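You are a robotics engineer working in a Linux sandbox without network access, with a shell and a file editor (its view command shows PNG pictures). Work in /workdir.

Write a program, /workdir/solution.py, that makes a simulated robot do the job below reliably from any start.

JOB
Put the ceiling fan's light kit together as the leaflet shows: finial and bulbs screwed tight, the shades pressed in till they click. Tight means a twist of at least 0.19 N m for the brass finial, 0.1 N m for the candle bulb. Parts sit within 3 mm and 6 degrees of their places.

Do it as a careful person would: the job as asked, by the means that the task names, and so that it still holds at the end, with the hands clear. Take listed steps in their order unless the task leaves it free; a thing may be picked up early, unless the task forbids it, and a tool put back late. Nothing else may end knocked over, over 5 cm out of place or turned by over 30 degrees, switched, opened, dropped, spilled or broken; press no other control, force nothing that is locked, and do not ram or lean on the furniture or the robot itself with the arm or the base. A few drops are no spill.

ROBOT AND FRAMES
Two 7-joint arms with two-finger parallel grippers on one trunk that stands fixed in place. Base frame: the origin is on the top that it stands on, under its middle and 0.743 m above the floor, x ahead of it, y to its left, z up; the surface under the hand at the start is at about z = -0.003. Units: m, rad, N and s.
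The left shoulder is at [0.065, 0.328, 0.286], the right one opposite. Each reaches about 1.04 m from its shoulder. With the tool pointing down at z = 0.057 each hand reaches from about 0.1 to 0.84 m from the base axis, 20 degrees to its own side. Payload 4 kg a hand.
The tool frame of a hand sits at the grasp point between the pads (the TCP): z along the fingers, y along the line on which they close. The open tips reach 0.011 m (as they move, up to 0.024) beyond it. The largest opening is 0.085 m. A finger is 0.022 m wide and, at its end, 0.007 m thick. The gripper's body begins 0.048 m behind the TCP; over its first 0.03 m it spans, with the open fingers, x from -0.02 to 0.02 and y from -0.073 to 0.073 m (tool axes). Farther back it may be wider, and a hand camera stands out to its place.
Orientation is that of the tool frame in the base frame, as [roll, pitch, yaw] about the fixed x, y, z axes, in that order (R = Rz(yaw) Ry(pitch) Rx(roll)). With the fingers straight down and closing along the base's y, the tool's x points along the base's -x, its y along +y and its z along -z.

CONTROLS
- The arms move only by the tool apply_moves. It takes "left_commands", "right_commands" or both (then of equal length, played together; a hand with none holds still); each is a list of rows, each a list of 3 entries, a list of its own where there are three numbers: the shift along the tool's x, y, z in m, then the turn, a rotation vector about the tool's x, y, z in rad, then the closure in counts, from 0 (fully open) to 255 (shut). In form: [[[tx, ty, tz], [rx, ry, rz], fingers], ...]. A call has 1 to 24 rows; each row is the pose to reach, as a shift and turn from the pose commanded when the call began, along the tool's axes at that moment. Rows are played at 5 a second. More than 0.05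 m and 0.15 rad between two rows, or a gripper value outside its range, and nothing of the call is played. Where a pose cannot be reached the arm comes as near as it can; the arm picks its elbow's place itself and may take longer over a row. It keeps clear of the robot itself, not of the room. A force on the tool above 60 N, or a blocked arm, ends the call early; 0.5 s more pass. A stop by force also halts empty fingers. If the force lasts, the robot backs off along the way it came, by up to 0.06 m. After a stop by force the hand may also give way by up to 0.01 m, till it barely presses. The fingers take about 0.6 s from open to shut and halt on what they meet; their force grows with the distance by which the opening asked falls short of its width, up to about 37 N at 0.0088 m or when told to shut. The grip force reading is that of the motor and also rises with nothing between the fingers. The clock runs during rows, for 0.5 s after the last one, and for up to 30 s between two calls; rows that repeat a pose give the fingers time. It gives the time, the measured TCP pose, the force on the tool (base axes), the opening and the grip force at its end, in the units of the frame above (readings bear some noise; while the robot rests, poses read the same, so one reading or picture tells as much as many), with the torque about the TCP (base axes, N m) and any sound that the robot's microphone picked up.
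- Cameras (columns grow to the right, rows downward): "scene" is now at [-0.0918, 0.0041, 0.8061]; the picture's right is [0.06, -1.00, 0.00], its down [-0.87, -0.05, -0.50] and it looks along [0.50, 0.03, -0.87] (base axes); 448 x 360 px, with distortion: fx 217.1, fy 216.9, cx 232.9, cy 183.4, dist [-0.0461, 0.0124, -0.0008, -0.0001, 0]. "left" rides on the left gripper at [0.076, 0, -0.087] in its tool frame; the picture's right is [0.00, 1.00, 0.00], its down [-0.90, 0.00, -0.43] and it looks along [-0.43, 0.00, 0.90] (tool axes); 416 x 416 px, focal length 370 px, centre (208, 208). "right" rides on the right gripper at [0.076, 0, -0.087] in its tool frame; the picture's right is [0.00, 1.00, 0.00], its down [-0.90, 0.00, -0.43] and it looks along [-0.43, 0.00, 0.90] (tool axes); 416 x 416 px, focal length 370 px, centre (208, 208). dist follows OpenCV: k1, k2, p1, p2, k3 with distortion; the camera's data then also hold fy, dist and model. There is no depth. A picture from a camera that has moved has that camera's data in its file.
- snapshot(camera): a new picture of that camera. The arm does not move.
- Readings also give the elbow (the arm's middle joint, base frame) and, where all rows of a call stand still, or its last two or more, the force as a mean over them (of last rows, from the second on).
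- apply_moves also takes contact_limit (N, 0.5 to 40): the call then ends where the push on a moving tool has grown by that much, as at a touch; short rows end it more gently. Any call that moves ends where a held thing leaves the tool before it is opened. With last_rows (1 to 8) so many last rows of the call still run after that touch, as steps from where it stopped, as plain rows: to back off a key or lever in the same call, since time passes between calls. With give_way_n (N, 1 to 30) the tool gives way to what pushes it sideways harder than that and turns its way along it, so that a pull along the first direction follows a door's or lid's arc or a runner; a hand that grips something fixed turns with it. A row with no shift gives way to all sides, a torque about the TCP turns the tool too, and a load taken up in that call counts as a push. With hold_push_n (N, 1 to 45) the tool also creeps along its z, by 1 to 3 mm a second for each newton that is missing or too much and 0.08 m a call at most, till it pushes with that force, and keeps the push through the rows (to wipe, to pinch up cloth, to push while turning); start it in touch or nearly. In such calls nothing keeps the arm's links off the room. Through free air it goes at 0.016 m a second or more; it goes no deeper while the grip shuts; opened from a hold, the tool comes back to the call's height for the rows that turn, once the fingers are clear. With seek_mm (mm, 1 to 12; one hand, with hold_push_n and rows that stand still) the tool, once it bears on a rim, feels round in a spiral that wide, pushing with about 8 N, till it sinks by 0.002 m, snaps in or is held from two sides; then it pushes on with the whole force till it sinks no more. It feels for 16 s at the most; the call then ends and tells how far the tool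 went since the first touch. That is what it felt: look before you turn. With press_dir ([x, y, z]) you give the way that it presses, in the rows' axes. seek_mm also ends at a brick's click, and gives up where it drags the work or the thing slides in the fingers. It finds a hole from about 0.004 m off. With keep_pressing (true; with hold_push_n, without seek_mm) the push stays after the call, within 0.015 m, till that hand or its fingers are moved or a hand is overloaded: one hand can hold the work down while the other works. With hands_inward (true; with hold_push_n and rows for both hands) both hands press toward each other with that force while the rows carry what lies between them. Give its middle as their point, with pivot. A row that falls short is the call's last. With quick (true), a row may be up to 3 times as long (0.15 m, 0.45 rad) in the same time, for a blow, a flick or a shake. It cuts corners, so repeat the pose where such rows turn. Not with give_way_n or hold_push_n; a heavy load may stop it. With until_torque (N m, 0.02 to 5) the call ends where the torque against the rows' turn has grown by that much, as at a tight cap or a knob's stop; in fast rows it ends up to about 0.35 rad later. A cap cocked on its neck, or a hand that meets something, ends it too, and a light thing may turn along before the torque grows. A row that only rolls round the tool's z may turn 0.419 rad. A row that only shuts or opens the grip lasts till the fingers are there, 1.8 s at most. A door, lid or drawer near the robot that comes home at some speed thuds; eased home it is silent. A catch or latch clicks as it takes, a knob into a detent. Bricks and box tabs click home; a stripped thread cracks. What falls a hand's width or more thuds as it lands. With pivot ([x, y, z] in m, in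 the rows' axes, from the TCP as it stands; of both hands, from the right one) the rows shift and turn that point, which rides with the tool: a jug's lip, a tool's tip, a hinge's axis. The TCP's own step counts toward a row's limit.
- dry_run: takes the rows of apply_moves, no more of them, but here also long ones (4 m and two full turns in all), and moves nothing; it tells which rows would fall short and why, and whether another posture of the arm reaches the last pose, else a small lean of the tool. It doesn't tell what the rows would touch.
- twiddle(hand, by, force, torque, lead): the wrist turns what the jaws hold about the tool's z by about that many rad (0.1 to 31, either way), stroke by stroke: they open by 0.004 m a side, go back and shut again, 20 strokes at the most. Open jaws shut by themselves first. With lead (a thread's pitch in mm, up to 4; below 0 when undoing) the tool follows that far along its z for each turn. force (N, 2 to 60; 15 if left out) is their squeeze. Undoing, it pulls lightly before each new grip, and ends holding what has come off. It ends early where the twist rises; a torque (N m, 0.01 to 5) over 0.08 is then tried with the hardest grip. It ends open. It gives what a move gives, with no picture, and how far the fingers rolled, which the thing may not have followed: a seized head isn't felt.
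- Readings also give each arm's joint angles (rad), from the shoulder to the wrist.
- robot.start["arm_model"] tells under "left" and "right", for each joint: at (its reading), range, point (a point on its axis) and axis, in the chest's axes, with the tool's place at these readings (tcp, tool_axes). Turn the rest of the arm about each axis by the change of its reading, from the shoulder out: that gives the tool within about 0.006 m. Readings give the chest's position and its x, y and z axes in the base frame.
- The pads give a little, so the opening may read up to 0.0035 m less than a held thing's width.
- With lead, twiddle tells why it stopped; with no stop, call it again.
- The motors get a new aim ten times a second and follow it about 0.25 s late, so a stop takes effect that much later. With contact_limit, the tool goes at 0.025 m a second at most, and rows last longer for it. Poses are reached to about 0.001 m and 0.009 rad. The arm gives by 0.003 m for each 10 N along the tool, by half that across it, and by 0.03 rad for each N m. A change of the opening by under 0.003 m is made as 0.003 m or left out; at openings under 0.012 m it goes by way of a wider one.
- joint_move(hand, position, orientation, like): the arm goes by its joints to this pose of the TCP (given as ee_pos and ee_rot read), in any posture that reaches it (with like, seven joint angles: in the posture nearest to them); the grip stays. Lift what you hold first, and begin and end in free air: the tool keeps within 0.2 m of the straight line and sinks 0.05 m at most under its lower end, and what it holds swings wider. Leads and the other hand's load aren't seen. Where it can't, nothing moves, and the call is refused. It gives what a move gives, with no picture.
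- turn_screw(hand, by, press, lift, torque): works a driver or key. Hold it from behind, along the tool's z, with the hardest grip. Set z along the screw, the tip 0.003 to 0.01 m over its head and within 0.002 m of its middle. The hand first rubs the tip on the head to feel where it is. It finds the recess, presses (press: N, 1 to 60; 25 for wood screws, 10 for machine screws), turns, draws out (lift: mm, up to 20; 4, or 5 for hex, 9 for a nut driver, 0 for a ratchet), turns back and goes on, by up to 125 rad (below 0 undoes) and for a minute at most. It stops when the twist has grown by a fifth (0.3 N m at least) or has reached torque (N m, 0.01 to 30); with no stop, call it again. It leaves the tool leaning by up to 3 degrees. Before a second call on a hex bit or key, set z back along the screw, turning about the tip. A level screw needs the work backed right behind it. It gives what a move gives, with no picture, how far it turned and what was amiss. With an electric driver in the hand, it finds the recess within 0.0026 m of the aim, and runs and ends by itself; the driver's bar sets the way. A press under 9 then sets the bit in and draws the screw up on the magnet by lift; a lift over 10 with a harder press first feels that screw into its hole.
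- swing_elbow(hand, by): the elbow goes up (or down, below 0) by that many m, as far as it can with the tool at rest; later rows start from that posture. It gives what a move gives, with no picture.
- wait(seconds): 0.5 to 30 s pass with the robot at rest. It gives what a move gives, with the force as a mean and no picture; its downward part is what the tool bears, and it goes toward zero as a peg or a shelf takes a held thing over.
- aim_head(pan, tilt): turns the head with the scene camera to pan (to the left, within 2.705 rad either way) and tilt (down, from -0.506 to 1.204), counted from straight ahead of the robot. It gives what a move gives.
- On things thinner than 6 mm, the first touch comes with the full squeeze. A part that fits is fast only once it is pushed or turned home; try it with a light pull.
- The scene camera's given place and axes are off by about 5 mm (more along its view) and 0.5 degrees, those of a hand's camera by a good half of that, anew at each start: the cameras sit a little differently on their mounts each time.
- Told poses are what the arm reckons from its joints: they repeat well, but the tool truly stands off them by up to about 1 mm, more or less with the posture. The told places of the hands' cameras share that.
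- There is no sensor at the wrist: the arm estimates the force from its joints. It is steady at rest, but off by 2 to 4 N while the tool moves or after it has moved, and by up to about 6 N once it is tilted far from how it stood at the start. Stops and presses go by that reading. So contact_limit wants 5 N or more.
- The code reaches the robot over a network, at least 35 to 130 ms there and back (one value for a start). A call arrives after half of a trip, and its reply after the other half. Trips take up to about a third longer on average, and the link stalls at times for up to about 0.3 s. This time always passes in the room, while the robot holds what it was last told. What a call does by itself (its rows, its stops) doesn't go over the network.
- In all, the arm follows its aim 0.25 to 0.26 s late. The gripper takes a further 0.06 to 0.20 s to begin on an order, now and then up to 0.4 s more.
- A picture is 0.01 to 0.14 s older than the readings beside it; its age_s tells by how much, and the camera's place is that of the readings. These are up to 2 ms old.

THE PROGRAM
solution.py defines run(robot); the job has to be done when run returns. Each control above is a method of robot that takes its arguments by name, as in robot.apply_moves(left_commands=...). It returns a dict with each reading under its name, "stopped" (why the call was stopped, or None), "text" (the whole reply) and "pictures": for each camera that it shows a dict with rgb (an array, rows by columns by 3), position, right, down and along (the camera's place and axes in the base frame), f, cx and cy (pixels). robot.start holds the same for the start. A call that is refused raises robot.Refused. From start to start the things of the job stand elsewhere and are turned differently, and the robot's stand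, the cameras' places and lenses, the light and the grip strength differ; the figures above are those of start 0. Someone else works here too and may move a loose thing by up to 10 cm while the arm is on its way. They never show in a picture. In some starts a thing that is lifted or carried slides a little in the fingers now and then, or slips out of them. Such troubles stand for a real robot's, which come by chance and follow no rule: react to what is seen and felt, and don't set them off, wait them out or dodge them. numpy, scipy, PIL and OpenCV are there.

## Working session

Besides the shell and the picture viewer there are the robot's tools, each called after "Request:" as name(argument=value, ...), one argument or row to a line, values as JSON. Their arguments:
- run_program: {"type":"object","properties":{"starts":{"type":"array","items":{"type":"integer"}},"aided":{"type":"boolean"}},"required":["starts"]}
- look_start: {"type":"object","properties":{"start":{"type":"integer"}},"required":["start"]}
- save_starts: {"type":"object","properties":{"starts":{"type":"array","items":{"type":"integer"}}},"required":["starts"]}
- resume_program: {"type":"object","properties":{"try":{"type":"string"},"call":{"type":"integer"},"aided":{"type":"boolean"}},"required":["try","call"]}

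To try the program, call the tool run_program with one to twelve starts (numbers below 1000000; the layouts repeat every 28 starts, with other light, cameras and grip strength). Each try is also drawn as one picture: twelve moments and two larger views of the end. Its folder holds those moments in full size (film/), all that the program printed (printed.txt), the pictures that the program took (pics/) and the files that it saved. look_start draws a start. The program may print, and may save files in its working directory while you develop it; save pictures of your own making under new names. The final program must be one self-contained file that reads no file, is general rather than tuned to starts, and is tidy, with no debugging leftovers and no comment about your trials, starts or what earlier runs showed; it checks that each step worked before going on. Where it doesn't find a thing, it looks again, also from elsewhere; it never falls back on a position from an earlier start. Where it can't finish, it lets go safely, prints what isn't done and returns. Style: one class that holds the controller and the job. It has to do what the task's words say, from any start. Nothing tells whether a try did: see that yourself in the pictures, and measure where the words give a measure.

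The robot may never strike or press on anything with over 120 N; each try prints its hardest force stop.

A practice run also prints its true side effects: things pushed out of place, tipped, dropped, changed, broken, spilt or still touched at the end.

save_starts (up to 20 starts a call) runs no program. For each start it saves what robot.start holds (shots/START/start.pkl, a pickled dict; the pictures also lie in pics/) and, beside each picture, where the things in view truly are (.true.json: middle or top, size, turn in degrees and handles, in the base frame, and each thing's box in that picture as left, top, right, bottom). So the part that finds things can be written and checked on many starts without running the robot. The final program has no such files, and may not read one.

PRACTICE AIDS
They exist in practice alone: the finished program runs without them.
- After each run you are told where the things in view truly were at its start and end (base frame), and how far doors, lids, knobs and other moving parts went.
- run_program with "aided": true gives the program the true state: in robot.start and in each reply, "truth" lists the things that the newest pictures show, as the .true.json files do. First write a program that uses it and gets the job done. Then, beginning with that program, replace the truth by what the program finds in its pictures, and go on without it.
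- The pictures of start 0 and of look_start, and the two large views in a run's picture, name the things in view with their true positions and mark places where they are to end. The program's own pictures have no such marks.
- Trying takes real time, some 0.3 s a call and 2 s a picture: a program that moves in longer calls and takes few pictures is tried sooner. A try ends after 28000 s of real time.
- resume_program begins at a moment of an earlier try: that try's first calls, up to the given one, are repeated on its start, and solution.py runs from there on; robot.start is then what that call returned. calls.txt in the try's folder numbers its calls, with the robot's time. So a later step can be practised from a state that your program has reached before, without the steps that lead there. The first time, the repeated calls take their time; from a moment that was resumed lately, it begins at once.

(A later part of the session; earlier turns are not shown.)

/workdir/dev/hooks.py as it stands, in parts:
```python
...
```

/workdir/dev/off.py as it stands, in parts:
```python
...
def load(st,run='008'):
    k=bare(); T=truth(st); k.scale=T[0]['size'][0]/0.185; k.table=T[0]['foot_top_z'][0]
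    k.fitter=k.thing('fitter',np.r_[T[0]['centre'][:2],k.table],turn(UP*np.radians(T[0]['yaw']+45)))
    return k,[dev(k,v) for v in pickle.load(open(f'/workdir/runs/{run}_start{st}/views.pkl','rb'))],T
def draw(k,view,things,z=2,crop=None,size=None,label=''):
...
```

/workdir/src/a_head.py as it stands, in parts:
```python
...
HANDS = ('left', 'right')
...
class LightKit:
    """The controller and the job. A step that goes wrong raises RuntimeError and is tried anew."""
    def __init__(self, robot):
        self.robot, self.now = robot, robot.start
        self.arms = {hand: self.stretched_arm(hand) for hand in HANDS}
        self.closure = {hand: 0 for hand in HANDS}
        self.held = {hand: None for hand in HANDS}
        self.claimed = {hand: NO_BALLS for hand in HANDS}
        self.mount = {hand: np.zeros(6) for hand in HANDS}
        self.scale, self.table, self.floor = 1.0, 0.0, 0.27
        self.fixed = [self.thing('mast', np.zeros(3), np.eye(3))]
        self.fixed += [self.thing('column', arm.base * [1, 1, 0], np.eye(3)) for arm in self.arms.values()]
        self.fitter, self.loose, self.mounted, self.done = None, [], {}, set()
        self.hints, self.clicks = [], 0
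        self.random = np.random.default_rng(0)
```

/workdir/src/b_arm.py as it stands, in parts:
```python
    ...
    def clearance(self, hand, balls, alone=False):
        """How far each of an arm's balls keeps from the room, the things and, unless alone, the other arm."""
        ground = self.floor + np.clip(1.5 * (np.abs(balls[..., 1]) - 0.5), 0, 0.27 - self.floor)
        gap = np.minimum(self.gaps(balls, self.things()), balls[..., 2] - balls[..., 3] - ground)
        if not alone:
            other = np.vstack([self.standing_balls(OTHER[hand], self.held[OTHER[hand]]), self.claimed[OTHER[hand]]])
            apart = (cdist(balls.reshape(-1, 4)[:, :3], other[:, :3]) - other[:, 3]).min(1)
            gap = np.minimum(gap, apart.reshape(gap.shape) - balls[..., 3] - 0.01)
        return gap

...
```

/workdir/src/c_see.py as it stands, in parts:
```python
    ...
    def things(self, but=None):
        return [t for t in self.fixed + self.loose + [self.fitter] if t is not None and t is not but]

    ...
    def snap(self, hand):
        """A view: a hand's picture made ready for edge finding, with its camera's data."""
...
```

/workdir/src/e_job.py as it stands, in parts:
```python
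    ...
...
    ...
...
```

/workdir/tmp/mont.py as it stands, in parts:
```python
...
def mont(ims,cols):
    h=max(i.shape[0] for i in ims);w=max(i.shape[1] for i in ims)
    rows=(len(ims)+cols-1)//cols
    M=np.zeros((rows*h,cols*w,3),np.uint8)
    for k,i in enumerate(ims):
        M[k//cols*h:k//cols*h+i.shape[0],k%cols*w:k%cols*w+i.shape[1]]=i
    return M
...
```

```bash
        """How many things of a kind are not accounted for."""
        known = [t.kind for t in self.loose + list(self.held.values()) if t] + [k for k, _ in self.mounted]
        return len(SEATS.get(kind, SEATS['bulb'])) - known.count(kind)

    def review(self, views, centre, span):
        """Brings the list of loose things up to date with what the views show."""
        for thing in list(self.loose):
            if all(self.in_sight(thing, view, self.things()) for view in views):
                if not self.refit(thing, views, self.things()):
                    self.forget(thing)
        for kind in ('cover', 'shade', 'bulb', 'holder', 'finial'):
            if self.lacking(kind):
                self.loose += self.find(kind, views, centre, span, self.things())[:self.lacking(kind)]

    def forget(self, thing):
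        self.loose = [t for t in self.loose if t is not thing]
        self.hints.append(thing.p)

    def search(self, kinds, spots):
        """Looks over the table, spot by spot, till all things of these kinds are found."""
        for spot in spots:
            if not any(self.lacking(kind) for kind in kinds):
                return
            centre = np.r_[spot[:2], self.table]
            views = self.look_twice(self.free_hands(), centre + 0.12 * level(around(8)), 0.47, 1.35)
            self.review(views, centre, 0.24)
            self.park(views[0].hand)

    def locate_fitter(self):
        """Finds the fitter from high above, and gives the views that show it."""
        for spot in [self.fitter.p] * 2 if self.fitter else [(0.5, 0, 0), (0.5, 0.2, 0), (0.3, 0, 0), (0.7, 0, 0)]:
            views = []
            for hand in (self.free_hands() * 2)[:2]:
                views.append(self.look([hand], spot + 0.1 * level(around(8)), 0.5 if self.fitter else 0.7, 1.25,
                                       views, self.fitter))
                self.park(hand)
            if self.fitter and self.refit(self.fitter, views, self.fixed):
                return views
            found = self.find('fitter', views, spot, 0.24, self.fixed)
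            if found:
                self.fitter = found[0]
                return views
        raise RuntimeError('the fitter is not to be seen')

    def get_ready(self):
        """Finds the fitter, the leaflet and the parts, and trues both cameras on the fitter."""
        for hand in HANDS:
            p, R = self.pose(hand)
            self.move(hand, np.r_[p[:2], max(p[2], 0.36)], R)
        for hand in sorted(HANDS, key=lambda h: -abs(self.pose(h)[0][1])):
            self.park(hand)
        overviews = self.locate_fitter()
        self.fit([(self.fitter, [0.01, 0.01, 0.006, 0, 0, 0.1])], overviews, calibrate=True)
        self.fixed += self.find('leaflet', overviews, self.fitter.p, 0.36, self.things())[:1]
        self.floor, views = 0.09, list(overviews)
        for hand in HANDS:
            for distance, slope in ((0.33, 0.6), (0.24, 1.3), (0.27, 0.7)):
                views.append(self.look([hand], self.marks(self.fitter), distance, slope,
                                       [view for view in views if view.hand == hand], self.fitter))
            self.park(hand)
        self.fit([(self.fitter, [0.01, 0.01, 0.01, 0, 0, 0.1])], views, self.fixed,
                 reaches=(10, 8, 6, 5, 4, 3, 2, 2, 1.5), calibrate=True)
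        if self.match(self.fitter, views, self.fixed) < SEEN:
            raise RuntimeError('the views of the fitter do not agree')
        self.table = self.floor = self.fitter.p[2]
        self.search(SEATS, SEARCH_SPOTS[:3])
EOF
cat > src/e_job.py <<'EOF'

    # ------------------------------------------------------------------ fetching a part

    def span(self, kind):
        """The opening with which the fingers pass a part."""
        return GRIP[kind].width * self.scale + (0.016 if kind == 'shade' else 0.009)

    def grasps(self, part):
        """Ways to take a part where it lies: TCPs, tool axes, their worth, and how each holds it."""
        grip = GRIP[part.kind]
        lean, side, spin = (grid.ravel() for grid in np.meshgrid(np.radians(grip.leans), [0, np.pi], around(48)))
        spun = part.R @ turn(np.outer(spin, UP))
        R = spun @ turn([0, grip.flare, 0]) @ turn(np.outer(lean, [1, 0, 0])) @ turn(np.outer(side, UP)) @ DOWN_AXES
        lean, side, spun, R = (values[R[:, 2, 2] < -0.3] for values in (lean, side, spun, R))
        touch = part.p + spun @ [grip.out, 0, grip.up] * self.scale
        across, depth = PAD_SPOTS.T
        spots = np.column_stack([across, 0 * across, tip_reach(grip.width * self.scale) - depth])
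        p = touch[:, None] - np.einsum('nij,sj->nsi', R, spots)
        local = hand_balls(self.span(part.kind))
        points = p[:, :, None] + np.einsum('nij,bj->nbi', R, local[:, :3])[:, None]
        balls = np.concatenate([points, np.broadcast_to(local[:, 3:], points.shape[:-1] + (1,))], -1)
        r, h = SECTION[part.kind].T * self.scale
        lowest = np.min(part.p[2] + h * part.R[2, 2] - r * np.hypot(*part.R[:2, 2]))
        ground = np.clip(lowest, self.table + 0.004, self.table + 0.006)
        gap = np.min([self.gaps(balls, self.things(part)), self.gaps(balls, [part]) + 0.002,
                      balls[..., 2] - balls[..., 3] - ground], axis=(0, 3))
        worth = 1000 * (np.minimum(depth, 0.009 - 0.7 * np.abs(across)) + 0.15 * depth
                        + 1.6 * np.minimum(gap, 0.003) + 0.15 * np.minimum(gap, 0.01))
        best = np.arange(len(R)), worth.argmax(1)
        return p[best], R, worth[best] - 2 * lean ** 2 + 4 * -R[:, 2, 2], list(zip(lean, side))

    def seatings(self, hand, held):
        """Rates the ways to lower a held part into a free seat: postures, merits, seats and tool axes."""
        rise = RISE[held.kind]
        seats = [index for index in SEATS[held.kind] if (held.kind, index) not in self.mounted for _ in range(24)]
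        R = np.tile(spins(24) @ held.R.T, (len(seats) // 24, 1, 1))
        feet = np.array([self.seat(index) for index in seats])
        stops = [feet + height * self.scale * UP - R @ held.p for height in (CARRY, rise.top + 0.015, rise.dropped)]
        q, merit = self.stances(hand, stops + [stops[-1] - 0.05 * R[:, :, 2]], R, self.span(held.kind))
        remote = np.linalg.norm(feet - self.arms['right'].base, axis=1)
        return q, merit + 10 * (remote - remote.max()), seats, R

    def plan(self, part):
        """The best way to take a part; one from which it can't go straight to a seat counts far less."""
        p, R, worth, holds = self.grasps(part)
        best = Record(worth=-np.inf, part=part, direct=False)
        for hand in HANDS:
            q, merit = self.stances(hand, [p - BACK * R[:, :, 2], p, p + 0.08 * UP], R, self.span(part.kind), overlap=0.006)
            onward = {}
            for i in np.argsort(-merit - worth):
                if merit[i] + worth[i] > best.worth and holds[i] not in onward:
                    onward[holds[i]] = self.seatings(hand, self.as_held(part, p[i], R[i]))[1].max()
                    total = merit[i] + worth[i] + max(onward[holds[i]], -14)
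                    if total > best.worth:
                        best = Record(worth=total, part=part, hand=hand, q=q[i], held=self.as_held(part, p[i], R[i]),
                                      direct=np.isfinite(onward[holds[i]]))
        return best

    def fetch(self, kind):
        """Takes up a part of that kind, and tells with which hand."""
        if all(t.kind != kind for t in self.loose):
            self.search([kind], self.hints[:-3:-1] + list(SEARCH_SPOTS + self.random.normal(0, 0.02, 3)))
        plans = [self.plan(part) for part in self.loose if part.kind == kind]
        if not plans:
            raise RuntimeError(f'no {kind} is to be seen')
        plan = max(plans, key=lambda each: each.worth)
        part = plan.part
        hands = [plan.hand] if np.isfinite(plan.worth) else HANDS
        self.park(OTHER[hands[0]])
        views = self.look_twice(hands, self.marks(part), 0.18 + self.height(kind) / 2, 0.9, part)
        self.review(views, part.p, 0.12)
        pivot = unit(np.cross(part.R[:, 2], UP))
        if all(t is not part for t in self.loose):
            return None
        self.refit(part, views, self.things(), np.outer([0.4, -0.4, np.pi], pivot))
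        plan = self.plan(part)
        if not np.isfinite(plan.worth):
            self.forget(part)
            raise RuntimeError(f'no hand can get at the {kind}')
        hand = plan.hand
        self.park(OTHER[hand])
        self.grip(hand, self.span(kind))
        self.travel(hand, [plan.q])
        view = self.snap(hand)
        if not self.refit(part, views + [view], self.things()) or self.match(part, [view], self.things()) < SEEN - 0.1:
            self.forget(part)
            return None
        R = part.R @ plan.held.R.T
        p = part.p - R @ plan.held.p
        self.move(hand, p - 0.03 * R[:, :, 2], R)
        self.forget(part)
        if self.move(hand, p, R, step=0.005, contact_limit=TOUCH):
            self.move(hand, self.pose(hand)[0] - 0.002 * R[:, :, 2], R)
        if np.linalg.norm(self.pose(hand)[0] - p) > 0.006:
            raise RuntimeError(f'the fingers did not get round the {kind}')
        self.grip(hand, 0)
        self.held[hand] = self.as_held(part, *self.pose(hand))
        self.check_grip(hand)
        self.move(hand, self.pose(hand)[0] + 0.06 * UP, R, step=0.012)
        return hand

    def put_down(self, hand):
        """Lays what a hand holds on a clear spot, if it can so that a better grip is to be had."""
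        held = self.held[hand]
        self.park(OTHER[hand])
        spots = np.array([(x, y, self.table) for x in np.arange(0.15, 0.8, 0.04) for y in np.arange(-0.25, 0.26, 0.04)])
        room = self.gaps(np.column_stack([spots + 0.02 * UP, np.full(len(spots), 0.1)]), self.things())
        spots = spots[np.argsort(-room + self.random.normal(0, 0.005, len(room)))[:6]]
        lays = [self.thing(held.kind, spot + rise * UP - R[:, 2] * self.height(held.kind) / 2, R)
                for spot in spots for rise, turns in self.rests(held.kind)[held.kind == 'bulb':2] for R in turns[::2]]
        R = np.vstack([lay.R @ spins(12) @ held.R.T for lay in lays])
        p = np.repeat([lay.p for lay in lays], 12, 0) - R @ held.p
        q, merit = self.stances(hand, [p + 0.06 * UP, p], R, self.span(held.kind))
        merit -= 10 * np.abs(R[:, 2, 1])
        for i in np.argsort(-merit.reshape(-1, 12).max(1))[:16]:
            if self.plan(lays[i]).direct:
                merit[12 * i:12 * i + 12] += 20
                break
        i = self.travel(hand, q, merit)
        self.move(hand, p[i] + 0.02 * UP, R[i])
        self.move(hand, p[i] - 0.015 * UP, R[i], step=0.003, contact_limit=TOUCH)
        self.hints.append(p[i])
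        self.let_go(hand, self.span(held.kind))

    def let_go(self, hand, width):
        self.held[hand] = None
        self.grip(hand, width)
        p, R = self.pose(hand)
        self.move(hand, p - BACK * R[:, :, 2], R, step=0.015)

    # ------------------------------------------------------------------ setting a part in

    def check_fitter(self, views, others=()):
        before = self.fitter.p
        if not self.refit(self.fitter, views, self.things() + list(others)) or np.linalg.norm(self.fitter.p - before) > 0.01:
            raise RuntimeError('the fitter is not where it was')

    def measure_load(self, hand, views):
        """Finds anew how a part sits in the fingers, together with the fitter under it."""
        part, R = self.load(hand), self.pose(hand)[1]
        self.check_fitter(views, [part])
        if not self.refit(part, views, self.things(), np.outer([0.25, -0.25], R[:, 1]), np.outer([0.006, -0.006], UP)):
            if not self.refit(part, views, self.things(), np.outer([0.5, -0.5, 0.8, -0.8], R[:, 1]),
                              0.01 * level(around(8)) @ R[:, [0, 2, 1]].T):
                raise RuntimeError(f'the {part.kind} is not to be made out in the hand')
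        self.fit([(part, SPREAD[part.kind]), (self.fitter, SPREAD['fitter'])], views, self.things(), (3, 2, 1.5))
        self.held[hand] = self.as_held(part, *self.pose(hand))
        return part

    def carry(self, hand, point, **limits):
        """Takes the lower end of the held part straight to a point, with the part upright."""
        R = righting(self.load(hand).R[:, 2]) @ self.pose(hand)[1]
        return self.move(hand, point - R @ self.held[hand].p, R, **limits)

    def has_dropped(self, part, index):
        rise = RISE[part.kind]
        off = part.p - self.seat(index, (rise.rim + rise.dropped) / 2)
        return off[2] < 0 and np.hypot(*off[:2]) < 0.004

    def set_in(self, hand):
        """Lowers the held part into a seat while the other hand watches, and lets go once it is in."""
        kind, watcher = self.held[hand].kind, OTHER[hand]
        rise = RISE[kind]
        q, merit, seats, _ = self.seatings(hand, self.held[hand])
        if not np.isfinite(merit.max()):
            return self.put_down(hand)
        index = seats[self.travel(hand, q, merit)]
        self.check_fitter([self.snap(hand)], [self.load(hand)])
        for attempt in range(3):
            self.carry(hand, self.seat(index, rise.top + 0.016))
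            balls = self.standing_balls(hand, self.held[hand])
            shifts = [0 * UP, (rise.dropped - rise.top - 0.016) * UP, -BACK * self.pose(hand)[1][:, 2]]
            self.claimed[hand] = np.vstack([balls + np.r_[shift, 0.01] for shift in shifts])
            views = self.look_twice([watcher], self.marks(self.load(hand))[:10], 0.17 + self.height(kind) / 2, 0.5)
            self.measure_load(hand, views)
            for shift in [0 * UP, *0.0014 * attempt * level(around(6) + attempt)][:7 if attempt else 1]:
                self.carry(hand, self.seat(index, rise.top + 0.008) + shift)
                self.carry(hand, self.seat(index, rise.top + 0.004) + shift)
                if kind == 'shade':
                    self.carry(hand, self.seat(index, rise.rim + 0.008) + shift, step=0.005, contact_limit=TOUCH)
                self.carry(hand, self.seat(index, rise.dropped - 0.002) + shift, step=0.003, contact_limit=TOUCH)
                if self.has_dropped(self.load(hand), index) and self.seen_dropped(self.load(hand), index, watcher):
                    self.let_go(hand, self.span(kind))
                    self.mounted[kind, index] = rise.dropped
                    if not self.seen_dropped(self.seated(kind, index), index, watcher):
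                        raise RuntimeError(f'the {kind} did not stay in its seat')
                    self.claimed[hand] = NO_BALLS
                    return None
                self.carry(hand, np.r_[self.load(hand).p[:2], self.seat(index, rise.top + 0.008)[2]], step=0.01)
        raise RuntimeError(f'the {kind} does not go in')

    def gauge(self, part, index, views):
        """Fits the fitter and a part that stands in one of its seats; tells whether the part is there."""
        known = dict(self.mounted)
        self.mounted.pop((part.kind, index), None)
        try:
            self.check_fitter(views, [part])
            trials = [self.thing(part.kind, self.seat(index, height), part.R)
                      for height in sorted(set(vars(RISE[part.kind]).values()))]
            for trial in trials:
                self.fit([(trial, [0.001, 0.001, 0.003, 0.03, 0.03, 0])], views, self.things(), (4, 3, 2, 1.5))
                trial.score = self.match(trial, views, self.things())
        finally:
            self.mounted = known
        vars(part).update(vars(max(trials, key=lambda t: t.score)))
        return part.score > SEEN - 0.1

    def seen_dropped(self, part, index, watcher):
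        return self.gauge(part, index, [self.snap(watcher)]) and self.has_dropped(part, index)

    # ------------------------------------------------------------------ making a part fast

    def overhead(self, hand, p, width, rolls):
        """For each angle of the last joint, the posture over p with the tool straight down, and a merit."""
        q, merit = self.stances(hand, [p + BACK * UP, p], spins(8) @ DOWN_AXES, width, overlap=0.01)
        merit[np.abs(q[:, 4]) > 1] = -np.inf
        q = np.tile(q[merit.argmax()], (len(rolls), 1))
        q[:, 6] = np.array(rolls) * self.arms[hand].axes[6, 2]
        return q, merit.max()

    def holds(self, hand, index):
        """Rates the ways to hold the fitter by a cup but the given one: postures, merits, cups and grips."""
        cups, bearing, lean, side = (grid.ravel() for grid in np.meshgrid(
            [k for k in range(4) if k != index], np.linspace(-1.4, 1.4, 11), np.radians([30, 45, 60, 72]), [0, np.pi]))
        R = (self.fitter.R @ turn(np.outer((cups + 1) * np.pi / 2 + bearing, UP)) @ turn(np.outer(lean, [1, 0, 0]))
             @ turn(np.outer(side, UP)) @ DOWN_AXES)
        p = np.array([self.seat(k, 0.047) for k in cups]) - 0.01 * R[:, :, 2]
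        width = 2 * self.radius('cup') + 0.012
        q, merit = self.stances(hand, [p - BACK * R[:, :, 2], p], R, width, overlap=-0.003)
        able = np.flatnonzero(np.isfinite(merit))
        claimed = self.claimed[OTHER[hand]]
        for i, balls in zip(able, self.arm_balls(hand, q[able], width) if len(able) else []):
            balls = np.vstack([balls, balls + np.r_[BACK * R[i, :, 2], 0]])
            apart = np.min(cdist(balls[:, :3], claimed[:, :3]) - balls[:, 3:] - claimed[:, 3])
            merit[i] += 100 * min(apart - 0.05, 0) if apart > 0.015 else -np.inf
        return Record(q=q, merit=merit - np.abs(bearing), p=(p - self.fitter.p) @ self.fitter.R,
                      R=self.fitter.R.T @ R, width=width)

    def hold_fitter(self, index, p, width):
        """Has one hand hold the fitter so that the other can turn freely at p; tells which that is."""
        offers = []
        for hand in HANDS:
            q, merit = self.overhead(hand, p, width, np.linspace(-STROKE / 2, STROKE / 2, 13))
            balls = self.arm_balls(hand, q, width)[:, PADS:].reshape(-1, 4)
            self.claimed[hand] = np.vstack([balls, balls - np.r_[BACK * UP, 0]])
            holds = self.holds(OTHER[hand], index)
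            offers.append((merit + holds.merit.max(), hand, q[0], holds))
        merit, hand, q, holds = max(offers, key=lambda offer: offer[0])
        helper = OTHER[hand]
        self.claimed = {hand: NO_BALLS, helper: NO_BALLS}
        if not np.isfinite(merit):
            raise RuntimeError('there is no room for both hands at the fitter')
        self.park(hand)
        self.grip(helper, holds.width)
        i = self.travel(helper, holds.q, holds.merit)
        self.check_fitter([self.snap(helper)])
        cup, R = self.fitter.p + self.fitter.R @ holds.p[i], self.fitter.R @ holds.R[i]
        self.move(helper, cup - 0.03 * R[:, 2], R)
        self.move(helper, cup, R, step=0.005, contact_limit=TOUCH)
        self.grip(helper, 0)
        if abs(self.opening(helper) - 2 * self.radius('cup')) > 0.005:
            raise RuntimeError('the fitter is not between the fingers')
        self.grip(hand, width)
        self.travel(hand, [q])
        return hand

    def roll(self, hand, axes, angle, p, sink=0.0, step=0.41, first=0, **limits):
        """Rolls the tool on the upright line through p, to that angle from the given axes."""
        here, R = self.pose(hand)
        twist = angle - rotation_vector(axes.T @ R)[2]
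        count = int(np.ceil(abs(twist) / step + 1e-6))
        shares = np.r_[np.zeros(first), np.arange(1, count + 1) / count][:24, None]
        stopped = self.play(hand, (p - here - shares * sink * UP) @ R, shares * twist * UP, **limits)
        if not stopped and shares[-1, 0] < 1:
            sunk = shares[-1, 0] * sink
            return self.roll(hand, axes, angle, p - sunk * UP, sink - sunk, step, **limits)
        return stopped

    def screw(self, kind, index):
        """Turns a part down its thread, stroke by stroke, till it is tight."""
        rise, width = RISE[kind], self.span(kind) + 0.004
        above = GRIP[kind].up + (tip_reach(GRIP[kind].width) - 0.009) / self.scale
        hand = self.hold_fitter(index, self.seat(index, rise.dropped + above), width)
        part = self.seated(kind, index)
        self.check_fitter([self.snap(hand)])
        R = frame(-UP, self.pose(hand)[1][:, 0])
        axes, height, lead = R @ turn(STROKE / 2 * UP), self.mounted[kind, index], THREAD[kind] * STROKE / (2 * np.pi)
        self.move(hand, self.seat(index, height + above + 0.03), R)
        if self.move(hand, self.seat(index, height + above), R, step=0.005, contact_limit=TOUCH):
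            raise RuntimeError(f'the fingers did not get round the {kind}')
        stops = 0
        for _ in range(int((rise.dropped - rise.home) / lead) + 7):
            sink = min(lead, height - rise.home)
            self.closure[hand] = 255
            stopped = self.roll(hand, axes, STROKE / 2, self.seat(index, height + above), sink, first=3,
                                step=0.3 if height - rise.home > 1.7 * lead else 0.14, until_torque=TIGHT)
            stops = stops + 1 if stopped else 0
            if stops == 2:
                break
            height -= sink
            self.grip(hand, width)
            self.roll(hand, axes, -STROKE / 2, self.seat(index, height + above))
        self.let_go(hand, width)
        self.let_go(OTHER[hand], 2 * self.radius('cup') + 0.012)
        self.park(hand)
        self.mounted[kind, index] = height
        view = self.look([OTHER[hand]], self.marks(part), 0.22, 0.5)
        if not self.gauge(part, index, [view]) or part.p[2] > self.seat(index, rise.home + 0.002)[2] or stops < 2:
            raise RuntimeError(f'the {kind} is not tight')

    def press(self, kind, index):
        """Presses on both sides of a shade's rim with the finger tips till it clicks."""
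        width = min(SECTION[kind][:, 0].max() * 2 * self.scale - 0.0105, OPEN)
        top = RISE[kind].dropped + (self.height(kind) + tip_reach(width)) / self.scale
        offers = {hand: self.overhead(hand, self.seat(index, top), width, np.linspace(-2.6, 2.6, 27)) for hand in HANDS}
        hand = max(HANDS, key=lambda each: offers[each][1])
        q, merit = offers[hand]
        outward = unit(self.seat(index) - self.fitter.p)
        self.park(OTHER[hand])
        self.travel(hand, q, merit - 5 * np.abs(self.links(hand, q)[1][:, :, 1] @ outward)
                    - 0.1 * np.abs(q[:, 6] - self.joints(hand)[6]))
        self.grip(hand, width)
        self.check_fitter([self.snap(hand)])
        R, rim, clicks = frame(-UP, self.pose(hand)[1][:, 0]), self.seat(index, top), self.clicks
        self.move(hand, rim + 0.012 * UP, R)
        idle = self.now[hand + '_ft_force'][2]
        self.move(hand, rim - 0.002 * UP, R, step=0.003, contact_limit=TOUCH)
        for _ in range(14):
            if self.clicks > clicks or abs(self.now[hand + '_ft_force'][2] - idle) > HARDEST or self.pose(hand)[0][2] < rim[2] - 0.006:
                break
            self.play(hand, np.outer([0.00125, 0.0025], UP), np.zeros((2, 3)))
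        self.move(hand, rim + (BACK + 0.02) * UP, R, step=0.015)
        if self.clicks == clicks:
            raise RuntimeError('the shade did not click')

    # ------------------------------------------------------------------ the job

    def withdraw(self):
        """Takes both hands clear of the work; a carried part stays in its hand."""
        self.claimed = {hand: NO_BALLS for hand in HANDS}
        for hand in HANDS:
            p, R = self.pose(hand)
            if self.held[hand]:
                self.move(hand, p + max(self.table + CARRY - self.load(hand).p[2], 0) * UP, R, step=0.015)
            elif self.clearance(hand, self.standing_balls(hand)[:PADS], alone=True).min() < 0.015 or p[2] < 0.12:
                self.let_go(hand, min(self.opening(hand) + 0.01 * (self.closure[hand] == 255), OPEN))
        for hand in sorted(HANDS, key=lambda each: -self.pose(each)[0][2]):
            self.park(hand)

    def next_step(self):
        """Does what the leaflet asks for next."""
        kind = self.undone()[0]
        waiting = [index for index in SEATS[kind] if (kind, index) in self.mounted.keys() - self.done]
        if waiting:
            if kind != 'cover':
                (self.screw if kind in THREAD else self.press)(kind, waiting[0])
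            self.mounted[kind, waiting[0]] = RISE[kind].home
            self.done.add((kind, waiting[0]))
        else:
            hand = next((hand for hand in HANDS if self.held[hand]), None) or self.fetch(kind)
            if hand:
                self.set_in(hand)

    def undone(self):
        return [kind for kind in SEATS for index in SEATS[kind] if (kind, index) not in self.done]

    def take_stock(self):
        """After a setback, sees where the fitter is and whether the part last set in is still there."""
        self.withdraw()
        self.locate_fitter()
        for kind, index in self.mounted.keys() - self.done:
            part = self.seated(kind, index)
            views = self.look_twice(self.free_hands(), self.marks(part), 0.24, 0.6)
            self.park(views[0].hand)
            if not self.gauge(part, index, views) or not self.has_dropped(part, index):
                del self.mounted[kind, index]
                self.hints.append(part.p)

    def assemble(self):
        ready, upset, tries = False, False, 0
        while self.undone() and tries < 10:
            left = len(self.undone())
            try:
                if not ready:
                    self.get_ready()
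                elif upset:
                    self.take_stock()
                ready, upset = True, False
                self.next_step()
            except (RuntimeError, self.robot.Refused) as setback:
                print(f'Setback: {setback}.')
                upset = True
            tries = tries + 1 if len(self.undone()) == left else 0
        try:
            self.withdraw()
            for hand in HANDS:
                if self.held[hand]:
                    self.put_down(hand)
                    self.park(hand)
        except (RuntimeError, self.robot.Refused) as setback:
            print(f'The hands could not be taken clear: {setback}.')
        print('Not done: ' + ', '.join(self.undone()) + '.' if self.undone() else 'The light kit is put together.')


def run(robot):
    LightKit(robot).assemble()
EOF
python3 - <<'EOF'
s=open('/workdir/src/a_head.py').read()
s=s.replace('''ROOM = 0.025
''','''ROOM = 0.025
BACK = 0.06
CARRY = 0.165
TOUCH = 7
HARDEST = 44
TIGHT = 0.45
STROKE = 5.0
''')
open('/workdir/src/a_head.py','w').write(s)
EOF
cat > dev/hooks.py <<'EOF'


# ---------------------------------------------------------------- DEV HOOKS
import pickle, time, copy, traceback
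np.set_printoptions(precision=4, suppress=True, linewidth=200)
_T = open('trace.txt', 'w'); _V = open('views.pkl', 'wb'); _D = [0]; _N = [0]; _TR = [None]; _C0 = time.process_time()
def _log(k, *a):
    print('%6.1f %5.0f ' % (k.now['t'], time.process_time() - _C0) + ' ' * _D[0] + ' '.join(str(x) for x in a), file=_T, flush=True)
def _fmt(k, x):
    if isinstance(x, Record):
        if hasattr(x, 'kind'):
            m = k.middle(x); e = ''
            c = [np.array(t['centre']) - m for t in (_TR[0] or []) if t['name'].endswith(x.kind)]
            if c: e = ' err' + str(np.round(min(c, key=np.linalg.norm) * 1e3, 1))
            return '<%s %s %s %.2f%s>' % (x.kind, m, np.round(x.R[:, 2 if x.kind in SECTION else 0], 2), x.score, e)
        if hasattr(x, 'rgb'): return 'v%d' % x.n
        if hasattr(x, 'direct'):
            if not hasattr(x, 'hand'): return 'noplan'
            R = x.part.R @ x.held.R.T
            return 'plan(%.1f %s direct=%s z=%s lean=%.0f)' % (x.worth, x.hand, x.direct, np.round(R[:, 2], 2), np.degrees(np.arccos(-x.held.R[2, 2])))
        return 'rec'
    if isinstance(x, (list, tuple)): return '[' + ' '.join(_fmt(k, y) for y in x) + ']' if len(x) < 5 else '[..]'
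    if isinstance(x, np.ndarray): return str(x) if x.size <= 7 else '.'
    if isinstance(x, float): return '%.4f' % x
    return str(x)[:90]
def _wrap(name, post=None, pre=False):
    f = getattr(LightKit, name)
    def g(k, *a, **kw):
        if pre: _log(k, '>' + name, *[_fmt(k, x) for x in a]); _D[0] += 1
        try: r = f(k, *a, **kw)
        except Exception as e:
            _log(k, '!' + name, repr(e)[:300]); raise
        finally: _D[0] -= pre
        if post: post(k, r, *a, **kw)
        elif not pre or r is not None: _log(k, name, *[_fmt(k, x) for x in a], '->', _fmt(k, r))
        return r
    setattr(LightKit, name, g)
def _state(k): return {n: v for n, v in vars(k).items() if n not in ('robot', 'now')}, {n: v for n, v in k.now.items() if n != 'pictures'}
class _Spy:
    def __init__(s, r): s.r = r; s.n = 0
    def __getattr__(s, n):
        f = getattr(s.r, n)
        if n in ('start', 'Refused'): return f
        def g(**kw):
            s.n += 1; s.last = f(**kw); return s.last
        return g
def _snap(k, v, hand):
    v.n = _N[0]; _N[0] += 1; r = k.robot.last; _TR[0] = r.get('truth')
    pickle.dump(dict(n=v.n, hand=hand, pic=r['pictures'][hand], balls=v.balls, truth=r.get('truth'), state=_state(k)), _V); _V.flush()
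    _log(k, 'snap', hand, 'v%d' % v.n, np.round(v.at, 3), np.round(v.axes[:, 2], 2))
def _call(k, r, control, **kw):
    h = kw.get('hand') or ('left' if 'left_commands' in kw else 'right'); n = k.now
    e = ' dq %.2f' % np.abs(k.joints(h) - kw['like']).max() + ' q' + str(np.round(k.joints(h), 2)) if 'like' in kw else ' F%s M%s w%s rows%d' % (n[h + '_ft_force'], n[h + '_moment'][2], n[h + '_gripper_width'], len(kw.get(h + '_commands', [])))
    _log(k, '#%d' % k.robot.n, control[:5], h[0], n[h + '_ee_pos'], e, (r or '')[:110], n.get('heard') or '')
def _move(k, r, hand, p, R, **kw):
    e = k.pose(hand)[0] - p
    if np.linalg.norm(e) > 0.0008: _log(k, '   off', np.round(e * 1e3, 1))
_wrap('snap', _snap); _wrap('call', _call); _wrap('move', _move)
_find = LightKit.find; _refit = LightKit.refit
_wrap('refit', lambda k, r, t, views, *a: _log(k, 'refit', _fmt(k, t), _fmt(k, views), r))
_refit2 = LightKit.refit
def _quiet(k, *a):
    LightKit.refit = _refit
    try: return _find(k, *a)
    finally: LightKit.refit = _refit2
LightKit.find = _quiet
for _n in ('find', 'plan', 'gauge', 'has_dropped', 'measure_load'): _wrap(_n)
for _n in ('fetch', 'set_in', 'screw', 'press', 'put_down', 'take_stock', 'get_ready', 'search', 'hold_fitter', 'withdraw', 'let_go'): _wrap(_n, pre=True)
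_step = LightKit.next_step
def _next(k):
    pickle.dump(_state(k)[0], open('state%d.pkl' % k.robot.n, 'wb')); _log(k, 'STEP at call', k.robot.n, 'scale %.3f table %.4f' % (k.scale, k.table))
    if len(k.done) >= STOP_AFTER: raise SystemExit
    return _step(k)
LightKit.next_step = _next
_stock = LightKit.take_stock; _S = [0]
def _st(k):
    _S[0] += 1
    if _S[0] > MAX_SETBACKS: raise SystemExit
    return _stock(k)
LightKit.take_stock = _st
def run(robot):
    robot = _Spy(robot)
    if RESUME:
        k = LightKit.__new__(LightKit); vars(k).update(pickle.load(open(RESUME, 'rb'))); k.robot, k.now = robot, robot.start
        robot.n = int(RESUME.split('state')[-1][:-4])
        if 'left_ee_pos' not in k.now: k.now = robot.wait(seconds=0.5)
        LightKit.get_ready = lambda k: None
    else: k = LightKit(robot)
    try: k.assemble()
    except SystemExit: print('stopped early')
    except Exception: print(traceback.format_exc()[-900:]); _log(k, traceback.format_exc())
    print('t', k.now['t'], 'cpu %.0f' % (time.process_time() - _C0), 'calls', robot.n, 'pics', _N[0], 'undone', k.undone())
EOF
cat > dev/build.sh <<'EOF'
#!/bin/bash
# usage: build.sh [final | STOP_AFTER MAX_SETBACKS [RESUME]]
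cd /workdir; cat src/*.py > solution.py
if [ "$1" != final ]; then printf '\n\nSTOP_AFTER, MAX_SETBACKS, RESUME = %s, %s, "%s"\n' ${1:-99} ${2:-99} "${3:+/workdir/$3}" >> solution.py; cat dev/hooks.py >> solution.py; fi
python3 -m py_compile solution.py && wc -l solution.py
EOF
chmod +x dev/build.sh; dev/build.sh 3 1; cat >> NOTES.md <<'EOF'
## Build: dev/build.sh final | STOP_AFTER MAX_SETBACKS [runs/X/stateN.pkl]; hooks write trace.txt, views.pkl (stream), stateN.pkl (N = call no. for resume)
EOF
```

```text
1339 solution.py
```

Request:
run_program(
  starts=[3],
  aided=true,
)

```text
start 3: the program ran to its end; ended at 143 s after 43 calls; force stops 0; side effects: none; picture: runs/024_start3/film.png
truly, at the start (base frame, m): fan light fitter middle [0.467, 0.048, 0.039], turned -155.0 degrees; brass centre cover middle [0.282, 0.291, 0.015], turned 180.0 degrees; brass finial middle [0.199, 0.291, 0.021], turned 180.0 degrees; candle bulb middle [0.281, 0.226, 0.047], turned 180.0 degrees; candle bulb middle [0.143, 0.091, 0.014], turned 99.0 degrees; candle bulb middle [0.079, 0.186, 0.014], turned -51.0 degrees; candle bulb middle [0.229, 0.117, 0.019], turned 60.0 degrees; amber tulip shade middle [0.894, 0.22, 0.045], turned -124.0 degrees; amber tulip shade middle [0.753, 0.205, 0.045], turned 103.0 degrees; amber tulip shade middle [0.814, 0.054, 0.045], turned 166.0 degrees; amber tulip shade middle [0.69, 0.069, 0.045], turned -141.0 degrees; fan light leaflet middle [0.542, -0.239, 0.131], turned 162.0 degrees; bulb board middle [0.246, 0.212, 0.009], turned 180.0 degrees; shade board middle [0.766, 0.133, 0.001], turned 166.0 degrees
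truly, at the end (base frame, m): fan light fitter middle [0.467, 0.048, 0.039], turned -155.0 degrees; brass centre cover middle [0.282, 0.291, 0.015], turned 180.0 degrees; brass finial middle [0.199, 0.291, 0.021], turned 180.0 degrees; candle bulb middle [0.281, 0.226, 0.047], turned 180.0 degrees; candle bulb middle [0.143, 0.091, 0.014], turned 99.0 degrees; candle bulb middle [0.079, 0.186, 0.014], turned -51.0 degrees; candle bulb middle [0.229, 0.117, 0.019], turned 60.0 degrees; amber tulip shade middle [0.894, 0.22, 0.045], turned -124.0 degrees; amber tulip shade middle [0.753, 0.205, 0.045], turned 103.0 degrees; amber tulip shade middle [0.814, 0.054, 0.045], turned 166.0 degrees; amber tulip shade middle [0.69, 0.069, 0.045], turned -141.0 degrees; bulb board middle [0.246, 0.212, 0.009], turned 180.0 degrees; keep carton short first flap middle [0.372, -0.517, 0.185], turned to 166.2 degrees (shut 0.0, open 190.0); keep carton long front flap middle [0.16, -0.715, 0.191], turned to 165.7 degrees (shut 0.0, open 190.0); keep carton long rear flap middle [0.535, -0.759, 0.168], turned to 186.4 degrees (shut 0.0, open 190.0)
truly, parts that move: keep carton short first flap turns from 0 (shut) to 190 (open) degrees: 166.2 at the start, 166.2 to 166.2 on the way, 166.2 at the end; keep carton long rear flap turns from 0 (shut) to 190 (open) degrees: 186.4 at the start, 186.4 to 186.4 on the way, 186.4 at the end; keep carton long front flap turns from 0 (shut) to 190 (open) degrees: 165.7 at the start, 165.7 to 165.7 on the way, 165.7 at the end
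Traceback (most recent call last):
  File "solution.py", line 1336, in run
    try: k.assemble()
         ~~~~~~~~~~^^
  File "solution.py", line 1227, in assemble
    self.next_step()
    ~~~~~~~~~~~~~~^^
  File "solution.py", line 1320, in _next
    return _step(k)
  File "solution.py", line 1198, in next_step
    hand = next((hand for hand in HANDS if self.held[hand]), None) or self.fetch(kind)
                                                                      ~~~~~~~~~~^^^^^^
  File "solution.py", line 1277, in g
    try: r = f(k, *a, **kw)
             ~^^^^^^^^^^^^^
  File "solution.py", line 928, in fetch
    self.move(hand, p - 0.03 * R[:, :, 2], R)
                               ~^^^^^^^^^
IndexError: too many indices for array: array is 2-dimensional, but 3 were indexed

t 143.2 cpu 29 calls 43 pics 15 undone ['cover', 'finial', 'bulb', 'bulb', 'bulb', 'bulb', 'shade', 'shade', 'shade', 'shade']
```

```bash
cd /workdir && cut -c1-190 runs/024_start3/trace.txt | grep -v joint | head -90; grep joint runs/024_start3/trace.txt | cut -c1-120 | head -14
```

```text
   0.0     0 >get_ready
   1.5     0  #1 apply l [0.512, 0.362, 0.3601]  F[0.2, 0.3, 0.0] M-0.2 w0.0853 rows4  
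   2.5     0  #2 apply r [0.3743, -0.0422, 0.361]  F[-2.2, 1.5, -0.5] M-0.08 w0.0853 rows2  
   2.5     0     off [ 0.2 -0.3  1. ]
  14.7     0  snap left v0 [0.5   0.348 0.608] [ 0.   -0.5  -0.87]
  25.1     0  snap right v1 [ 0.501 -0.348  0.606] [-0.    0.5  -0.87]
  27.6    12  find fitter [v0 v1] [0.5000 0 0] 0.2400 [<mast [0.   0.   0.45] [0. 0. 1.] 0.00> <column [0.0601 0.3299 0.165 ] [0. 0. 1.] 0.00> <column [ 0.0601 -0.3301  0.165 ] [0. 0. 1.] 0.
  27.6    15  find leaflet [v0 v1] [ 0.4642  0.0509 -0.0054] 0.3600 [<mast [0.     0.     0.4481] [0. 0. 1.] 0.00> <column [0.0601 0.3299 0.1643] [0. 0. 1.] 0.00> <column [ 0.0601 -0.3301  0
  48.5    16  snap left v2 [ 0.195 -0.037  0.226] [ 0.81  0.26 -0.52]
  55.2    16  snap left v3 [ 0.484 -0.012  0.286] [-0.08  0.26 -0.96]
  60.5    16  snap left v4 [0.393 0.27  0.196] [ 0.26 -0.81 -0.53]
  71.3    16  snap right v5 [0.244 0.123 0.29 ] [ 0.66 -0.22 -0.72]
  75.3    16  snap right v6 [0.502 0.104 0.285] [-0.15 -0.22 -0.96]
  79.7    16  snap right v7 [ 0.243 -0.02   0.195] [ 0.81  0.26 -0.52]
  86.8    17  >search {'cover': [None], 'finial': [None], 'bulb': range(0, 4), 'shade': range(0, 4)} .
  95.5    17   snap left v8 [0.32  0.159 0.452] [-0.26  0.08 -0.96]
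 100.4    17   snap left v9 [-0.024  0.128  0.407] [ 0.47  0.16 -0.87]
 100.4    18   find cover [v8 v9] [ 0.2     0.2    -0.0015] 0.2400 [..] -> [<cover [0.2805 0.292  0.0178] [ 0.01 -0.03  1.  ] 0.77 err[ 1.5 -1.  -2.8]>]
 100.4    19   find shade [v8 v9] [ 0.2     0.2    -0.0015] 0.2400 [..] -> []
 100.4    22   find bulb [v8 v9] [ 0.2     0.2    -0.0015] 0.2400 [..] -> [<bulb [0.0787 0.187  0.017 ] [-0.69  0.72  0.04] 0.70 err[ 0.3 -1.  -3. ]> <bulb [0.2793 0.2275 0.0495] [0.04 0.   
 100.4    22   find holder [v8 v9] [ 0.2     0.2    -0.0015] 0.2400 [..] -> [<holder [0.2095 0.1548 0.0115] [0. 0. 1.] 0.67> <holder [0.2814 0.1537 0.0116] [0. 0. 1.] 0.66> <holder [0.2104 0
 100.4    25   find finial [v8 v9] [ 0.2     0.2    -0.0015] 0.2400 [..] -> [<finial [0.1979 0.2918 0.0227] [ 0.01 -0.05  1.  ] 0.56 err[ 1.1 -0.8 -1.7]>]
 118.7    25   snap left v10 [0.681 0.237 0.452] [ 0.25 -0.08 -0.96]
 121.5    25   snap left v11 [0.662 0.009 0.406] [ 0.29  0.41 -0.87]
 121.5    27   find shade [v10 v11] [ 0.8     0.2    -0.0015] 0.2400 [..] -> [<shade [0.6891 0.0696 0.0465] [ 0. -0.  1.] 0.84 err[ 0.9 -0.6 -1.5]> <shade [0.7517 0.205  0.0465] [-0.    0.01
 121.5    27   find holder [v10 v11] [ 0.8     0.2    -0.0015] 0.2400 [..] -> []
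 127.0    27 STEP at call 36 scale 0.983 table -0.0015
 127.0    27 >fetch cover
 127.0    28  plan <cover [0.2805 0.292  0.0178] [ 0.01 -0.03  1.  ] 0.77 err[ 1.5 -1.  -2.8]> -> plan(0.1 left direct=False z=[-0.26 -0.04 -0.97] lean=15)
 130.6    28  snap left v12 [0.408 0.332 0.154] [-0.67 -0.21 -0.72]
 138.0    28  snap left v13 [0.279 0.195 0.184] [ 0.    0.5  -0.87]
 138.0    28  refit <cover [0.2816 0.291  0.0161] [ 0.01 -0.04  1.  ] 0.81 err[ 0.4  0.  -1.1]> [v12 v13] True
 138.0    28  refit <bulb [0.2813 0.2266 0.049 ] [0.01 0.   1.  ] 0.65 err[-0.3 -0.6 -2. ]> [v12 v13] True
 138.0    28  refit <holder [0.211  0.2267 0.0119] [0. 0. 1.] 0.73> [v12 v13] True
 138.0    28  refit <finial [0.1984 0.2912 0.0214] [-0.02 -0.01  1.  ] 0.72 err[ 0.6 -0.2 -0.4]> [v12 v13] True
 138.0    28  find holder [v12 v13] [0.2804 0.2922 0.0072] 0.1200 [..] -> []
 138.0    28  refit <cover [0.2816 0.291  0.0161] [ 0.02 -0.04  1.  ] 0.81 err[ 0.4  0.  -1.1]> [v12 v13] True
 138.0    29  plan <cover [0.2816 0.291  0.0161] [ 0.02 -0.04  1.  ] 0.81 err[ 0.4  0.  -1.1]> -> plan(0.4 left direct=False z=[-0.25 -0.06 -0.97] lean=15)
 140.3    29  #41 apply l [0.3069, 0.2646, 0.0947]  F[1.3, 1.4, 0.8] M-0.03 w0.0425 rows2  
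 143.2    29  snap left v14 [0.255 0.27  0.2  ] [ 0.15  0.11 -0.98]
 143.2    29  refit <cover [0.2818 0.2908 0.0168] [ 0.   -0.04  1.  ] 0.78 err[ 0.2  0.2 -1.8]> [v12 v13 v14] True
 143.2    29  !fetch IndexError('too many indices for array: array is 2-dimensional, but 3 were indexed')
 143.2    29 Traceback (most recent call last):
  File "solution.py", line 1336, in run
    try: k.assemble()
         ~~~~~~~~~~^^
  File "solution.py", line 1227, in assemble
    self.next_step()
    ~~~~~~~~~~~~~~^^
  File "solution.py", line 1320, in _next
    return _step(k)
  File "solution.py", line 1198, in next_step
    hand = next((hand for hand in HANDS if self.held[hand]), None) or self.fetch(kind)
                                                                      ~~~~~~~~~~^^^^^^
  File "solution.py", line 1277, in g
    try: r = f(k, *a, **kw)
             ~^^^^^^^^^^^^^
  File "solution.py", line 928, in fetch
    self.move(hand, p - 0.03 * R[:, :, 2], R)
                               ~^^^^^^^^^
IndexError: too many indices for array: array is 2-dimensional, but 3 were indexed

   6.0     0  #3 joint l [0.3261, 0.4916, 0.4517]  dq 0.06 q[-0.49 -0.1   0.05  1.5   0.    1.6  -2.  ]  
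   9.8     0  #4 joint r [0.326, -0.4919, 0.4514]  dq 0.08 q[-0.47 -0.1   0.07  1.5   0.    1.6   2.  ]  
  14.7     0  #5 joint l [0.4729, 0.2774, 0.5184]  dq 0.09 q[-0.2  -0.01 -0.09  1.3  -0.3   1.48 -0.56]  
  16.9     0  #7 joint l [0.3258, 0.4915, 0.4518]  dq 0.01 q[-0.54 -0.1   0.01  1.5   0.    1.6  -0.56]  
  25.1     0  #8 joint r [0.4735, -0.278, 0.5184]  dq 0.21 q[-0.31  0.   -0.21  1.28 -0.3   1.49 -0.56]  
  27.6     0  #10 joint r [0.3271, -0.4918, 0.4518]  dq 0.03 q[-0.52 -0.1   0.03  1.5   0.    1.6  -0.56]  
  48.5    16  #11 joint l [0.3012, -0.0022, 0.195]  dq 0.03 q[ 1.34  0.4  -0.03  1.93  0.71  1.    1.01]  
  55.2    16  #13 joint l [0.4438, 0.0234, 0.1827]  dq 0.02 q[ 0.91  0.49  0.02  1.72  0.48  0.88 -0.93]  
  60.5    16  #15 joint l [0.4277, 0.1627, 0.1641]  dq 0.01 q[ 0.02  0.34 -0.    2.21 -1.    0.65 -1.07]  
  64.3    16  #17 joint l [0.3261, 0.4919, 0.4521]  dq 0.02 q[-0.53 -0.1   0.02  1.5  -0.    1.6  -1.07]  
  68.2    16  #18 joint r [0.4765, -0.303, 0.3366]  dq 0.03 q[ 0.36  0.1  -0.02  1.77  0.49  1.12 -0.36]  
  71.3    16  #19 joint r [0.32, 0.069, 0.2218]  dq 0.04 q[ 1.29  0.29 -0.04  2.05  1.    0.65 -0.17]  
  75.3    16  #21 joint r [0.4665, 0.0553, 0.1867]  dq 0.01 q[ 0.73  0.58 -0.01  1.48 -0.04  0.91  0.22]  
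  79.7    16  #23 joint r [0.3493, 0.0139, 0.164]  dq 0.03 q[ 1.13  0.34 -0.03  2.19  1.16  0.47  1.27]  
```

```bash
cd /workdir && sed -i 's/\[:, :, 2\]/[..., 2]/g; s/\[:, :, 1\]/[..., 1]/g' src/*.py && cat >> dev/off.py <<'EOF'
def stream(f):
    out=[]; f=open(f,'rb')
    while True:
        try: out.append(pickle.load(f))
        except Exception: return out
def rundir(r,st=None): return glob.glob(f'/workdir/runs/{int(r):03d}_start{"*" if st is None else st}')[0]
def revive(rec):
    import copy
    k=LightKit.__new__(LightKit); vars(k).update(copy.deepcopy(rec['state'][0])); k.now=rec['state'][1]; return k
def view(rec):
    k=revive(rec); k.robot=Record(snapshot=lambda camera:{'pictures':{camera:rec['pic']}}); v=k.snap(rec['hand']); v.raw=rec['pic']['rgb']; v.truth=rec['truth']; v.n=rec['n']; return v
EOF
cat > tmp/sv.py <<'EOF'
# sv.py RUN START cols zoom n1 n2 ... : views with the beliefs held at the NEXT snapshot (suffix 'b' = before, 'r' = raw)
exec(open('/workdir/dev/off.py').read())
S=stream(rundir(sys.argv[1],sys.argv[2])+'/views.pkl'); ims=[]
for a in sys.argv[5:]:
    n=int(a.rstrip('br')); v=view(S[n]); k=revive(S[n if a[-1]=='b' else min(n+1,len(S)-1)]); k.now=S[n]['state'][1]
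    T=[] if a[-1]=='r' else [t for t in k.things() if t.kind not in('mast','column')]+[k.load(h) for h in HANDS if k.held[h]]
    ims.append(draw(k,v,T,float(sys.argv[4]),label=f'v{n} {v.hand}'))
cv2.imwrite('/workdir/tmp/v.png',mont(ims,int(sys.argv[3])))
EOF
python3 - <<'EOF'
s=open('/workdir/src/b_arm.py').read()
s=s.replace('''        ground = self.floor + np.clip(1.5 * (np.abs(balls[..., 1]) - 0.5), 0, 0.27 - self.floor)
''','''        ground = np.interp(balls[..., 1], [-0.42, -0.34, 0.55, 0.7], [ALOFT, self.floor, self.floor, ALOFT])
''')
open('/workdir/src/b_arm.py','w').write(s)
s=open('/workdir/src/a_head.py').read()
s=s.replace('1.0, 0.0, 0.27','1.0, 0.0, ALOFT').replace('ROOM = 0.025\n','ROOM = 0.025\nALOFT = 0.27\n')
open('/workdir/src/a_head.py','w').write(s)
s=open('/workdir/dev/hooks.py').read()
s=s.replace("for _n in ('find', 'plan',","_wrap('find', lambda k, r, kind, *a: [_log(k, 'found', _fmt(k, t)) for t in r[:6]] or _log(k, 'found no', kind))\nfor _n in ('plan',")
open('/workdir/dev/hooks.py','w').write(s)
EOF
cat > tmp/d1.py <<'EOF'
exec(open('/workdir/dev/off.py').read())
S=stream(rundir(24)+'/views.pkl'); k=revive(S[-1]); c=[t for t in k.loose if t.kind=='cover'][0]
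pl=k.plan(c); print(pl.held, pl.direct)
print(k.seatings('left',pl.held)[1]); print([(t.kind,t.p,t.R[:,0],t.score) for t in k.fixed])
EOF
python3 tmp/d1.py; python3 tmp/sv.py 24 3 4 1 0 1 2 4 5 8 9 14
```

```text
namespace(kind='cover', p=array([-0.0045,  0.    ,  0.0322]), R=array([[-0.8924, -0.3696,  0.2588],
       [-0.3827,  0.9239,  0.    ],
       [-0.2391, -0.099 , -0.9659]]), score=0.0) False
[-inf -inf -inf -inf -inf -inf -inf -inf -inf -inf -inf -inf -inf -inf -inf -inf -inf -inf -inf -inf -inf -inf -inf -inf]
[('mast', array([0., 0., 0.]), array([1., 0., 0.]), 0.0), ('column', array([0.0601, 0.3299, 0.    ]), array([1., 0., 0.]), 0.0), ('column', array([ 0.0601, -0.3301,  0.    ]), array([1., 0., 0.]), 0.0), ('leaflet', array([ 0.567 , -0.1496,  0.0013]), array([ 0.9511, -0.3089,  0.    ]), 0.5469015423648382)]
```

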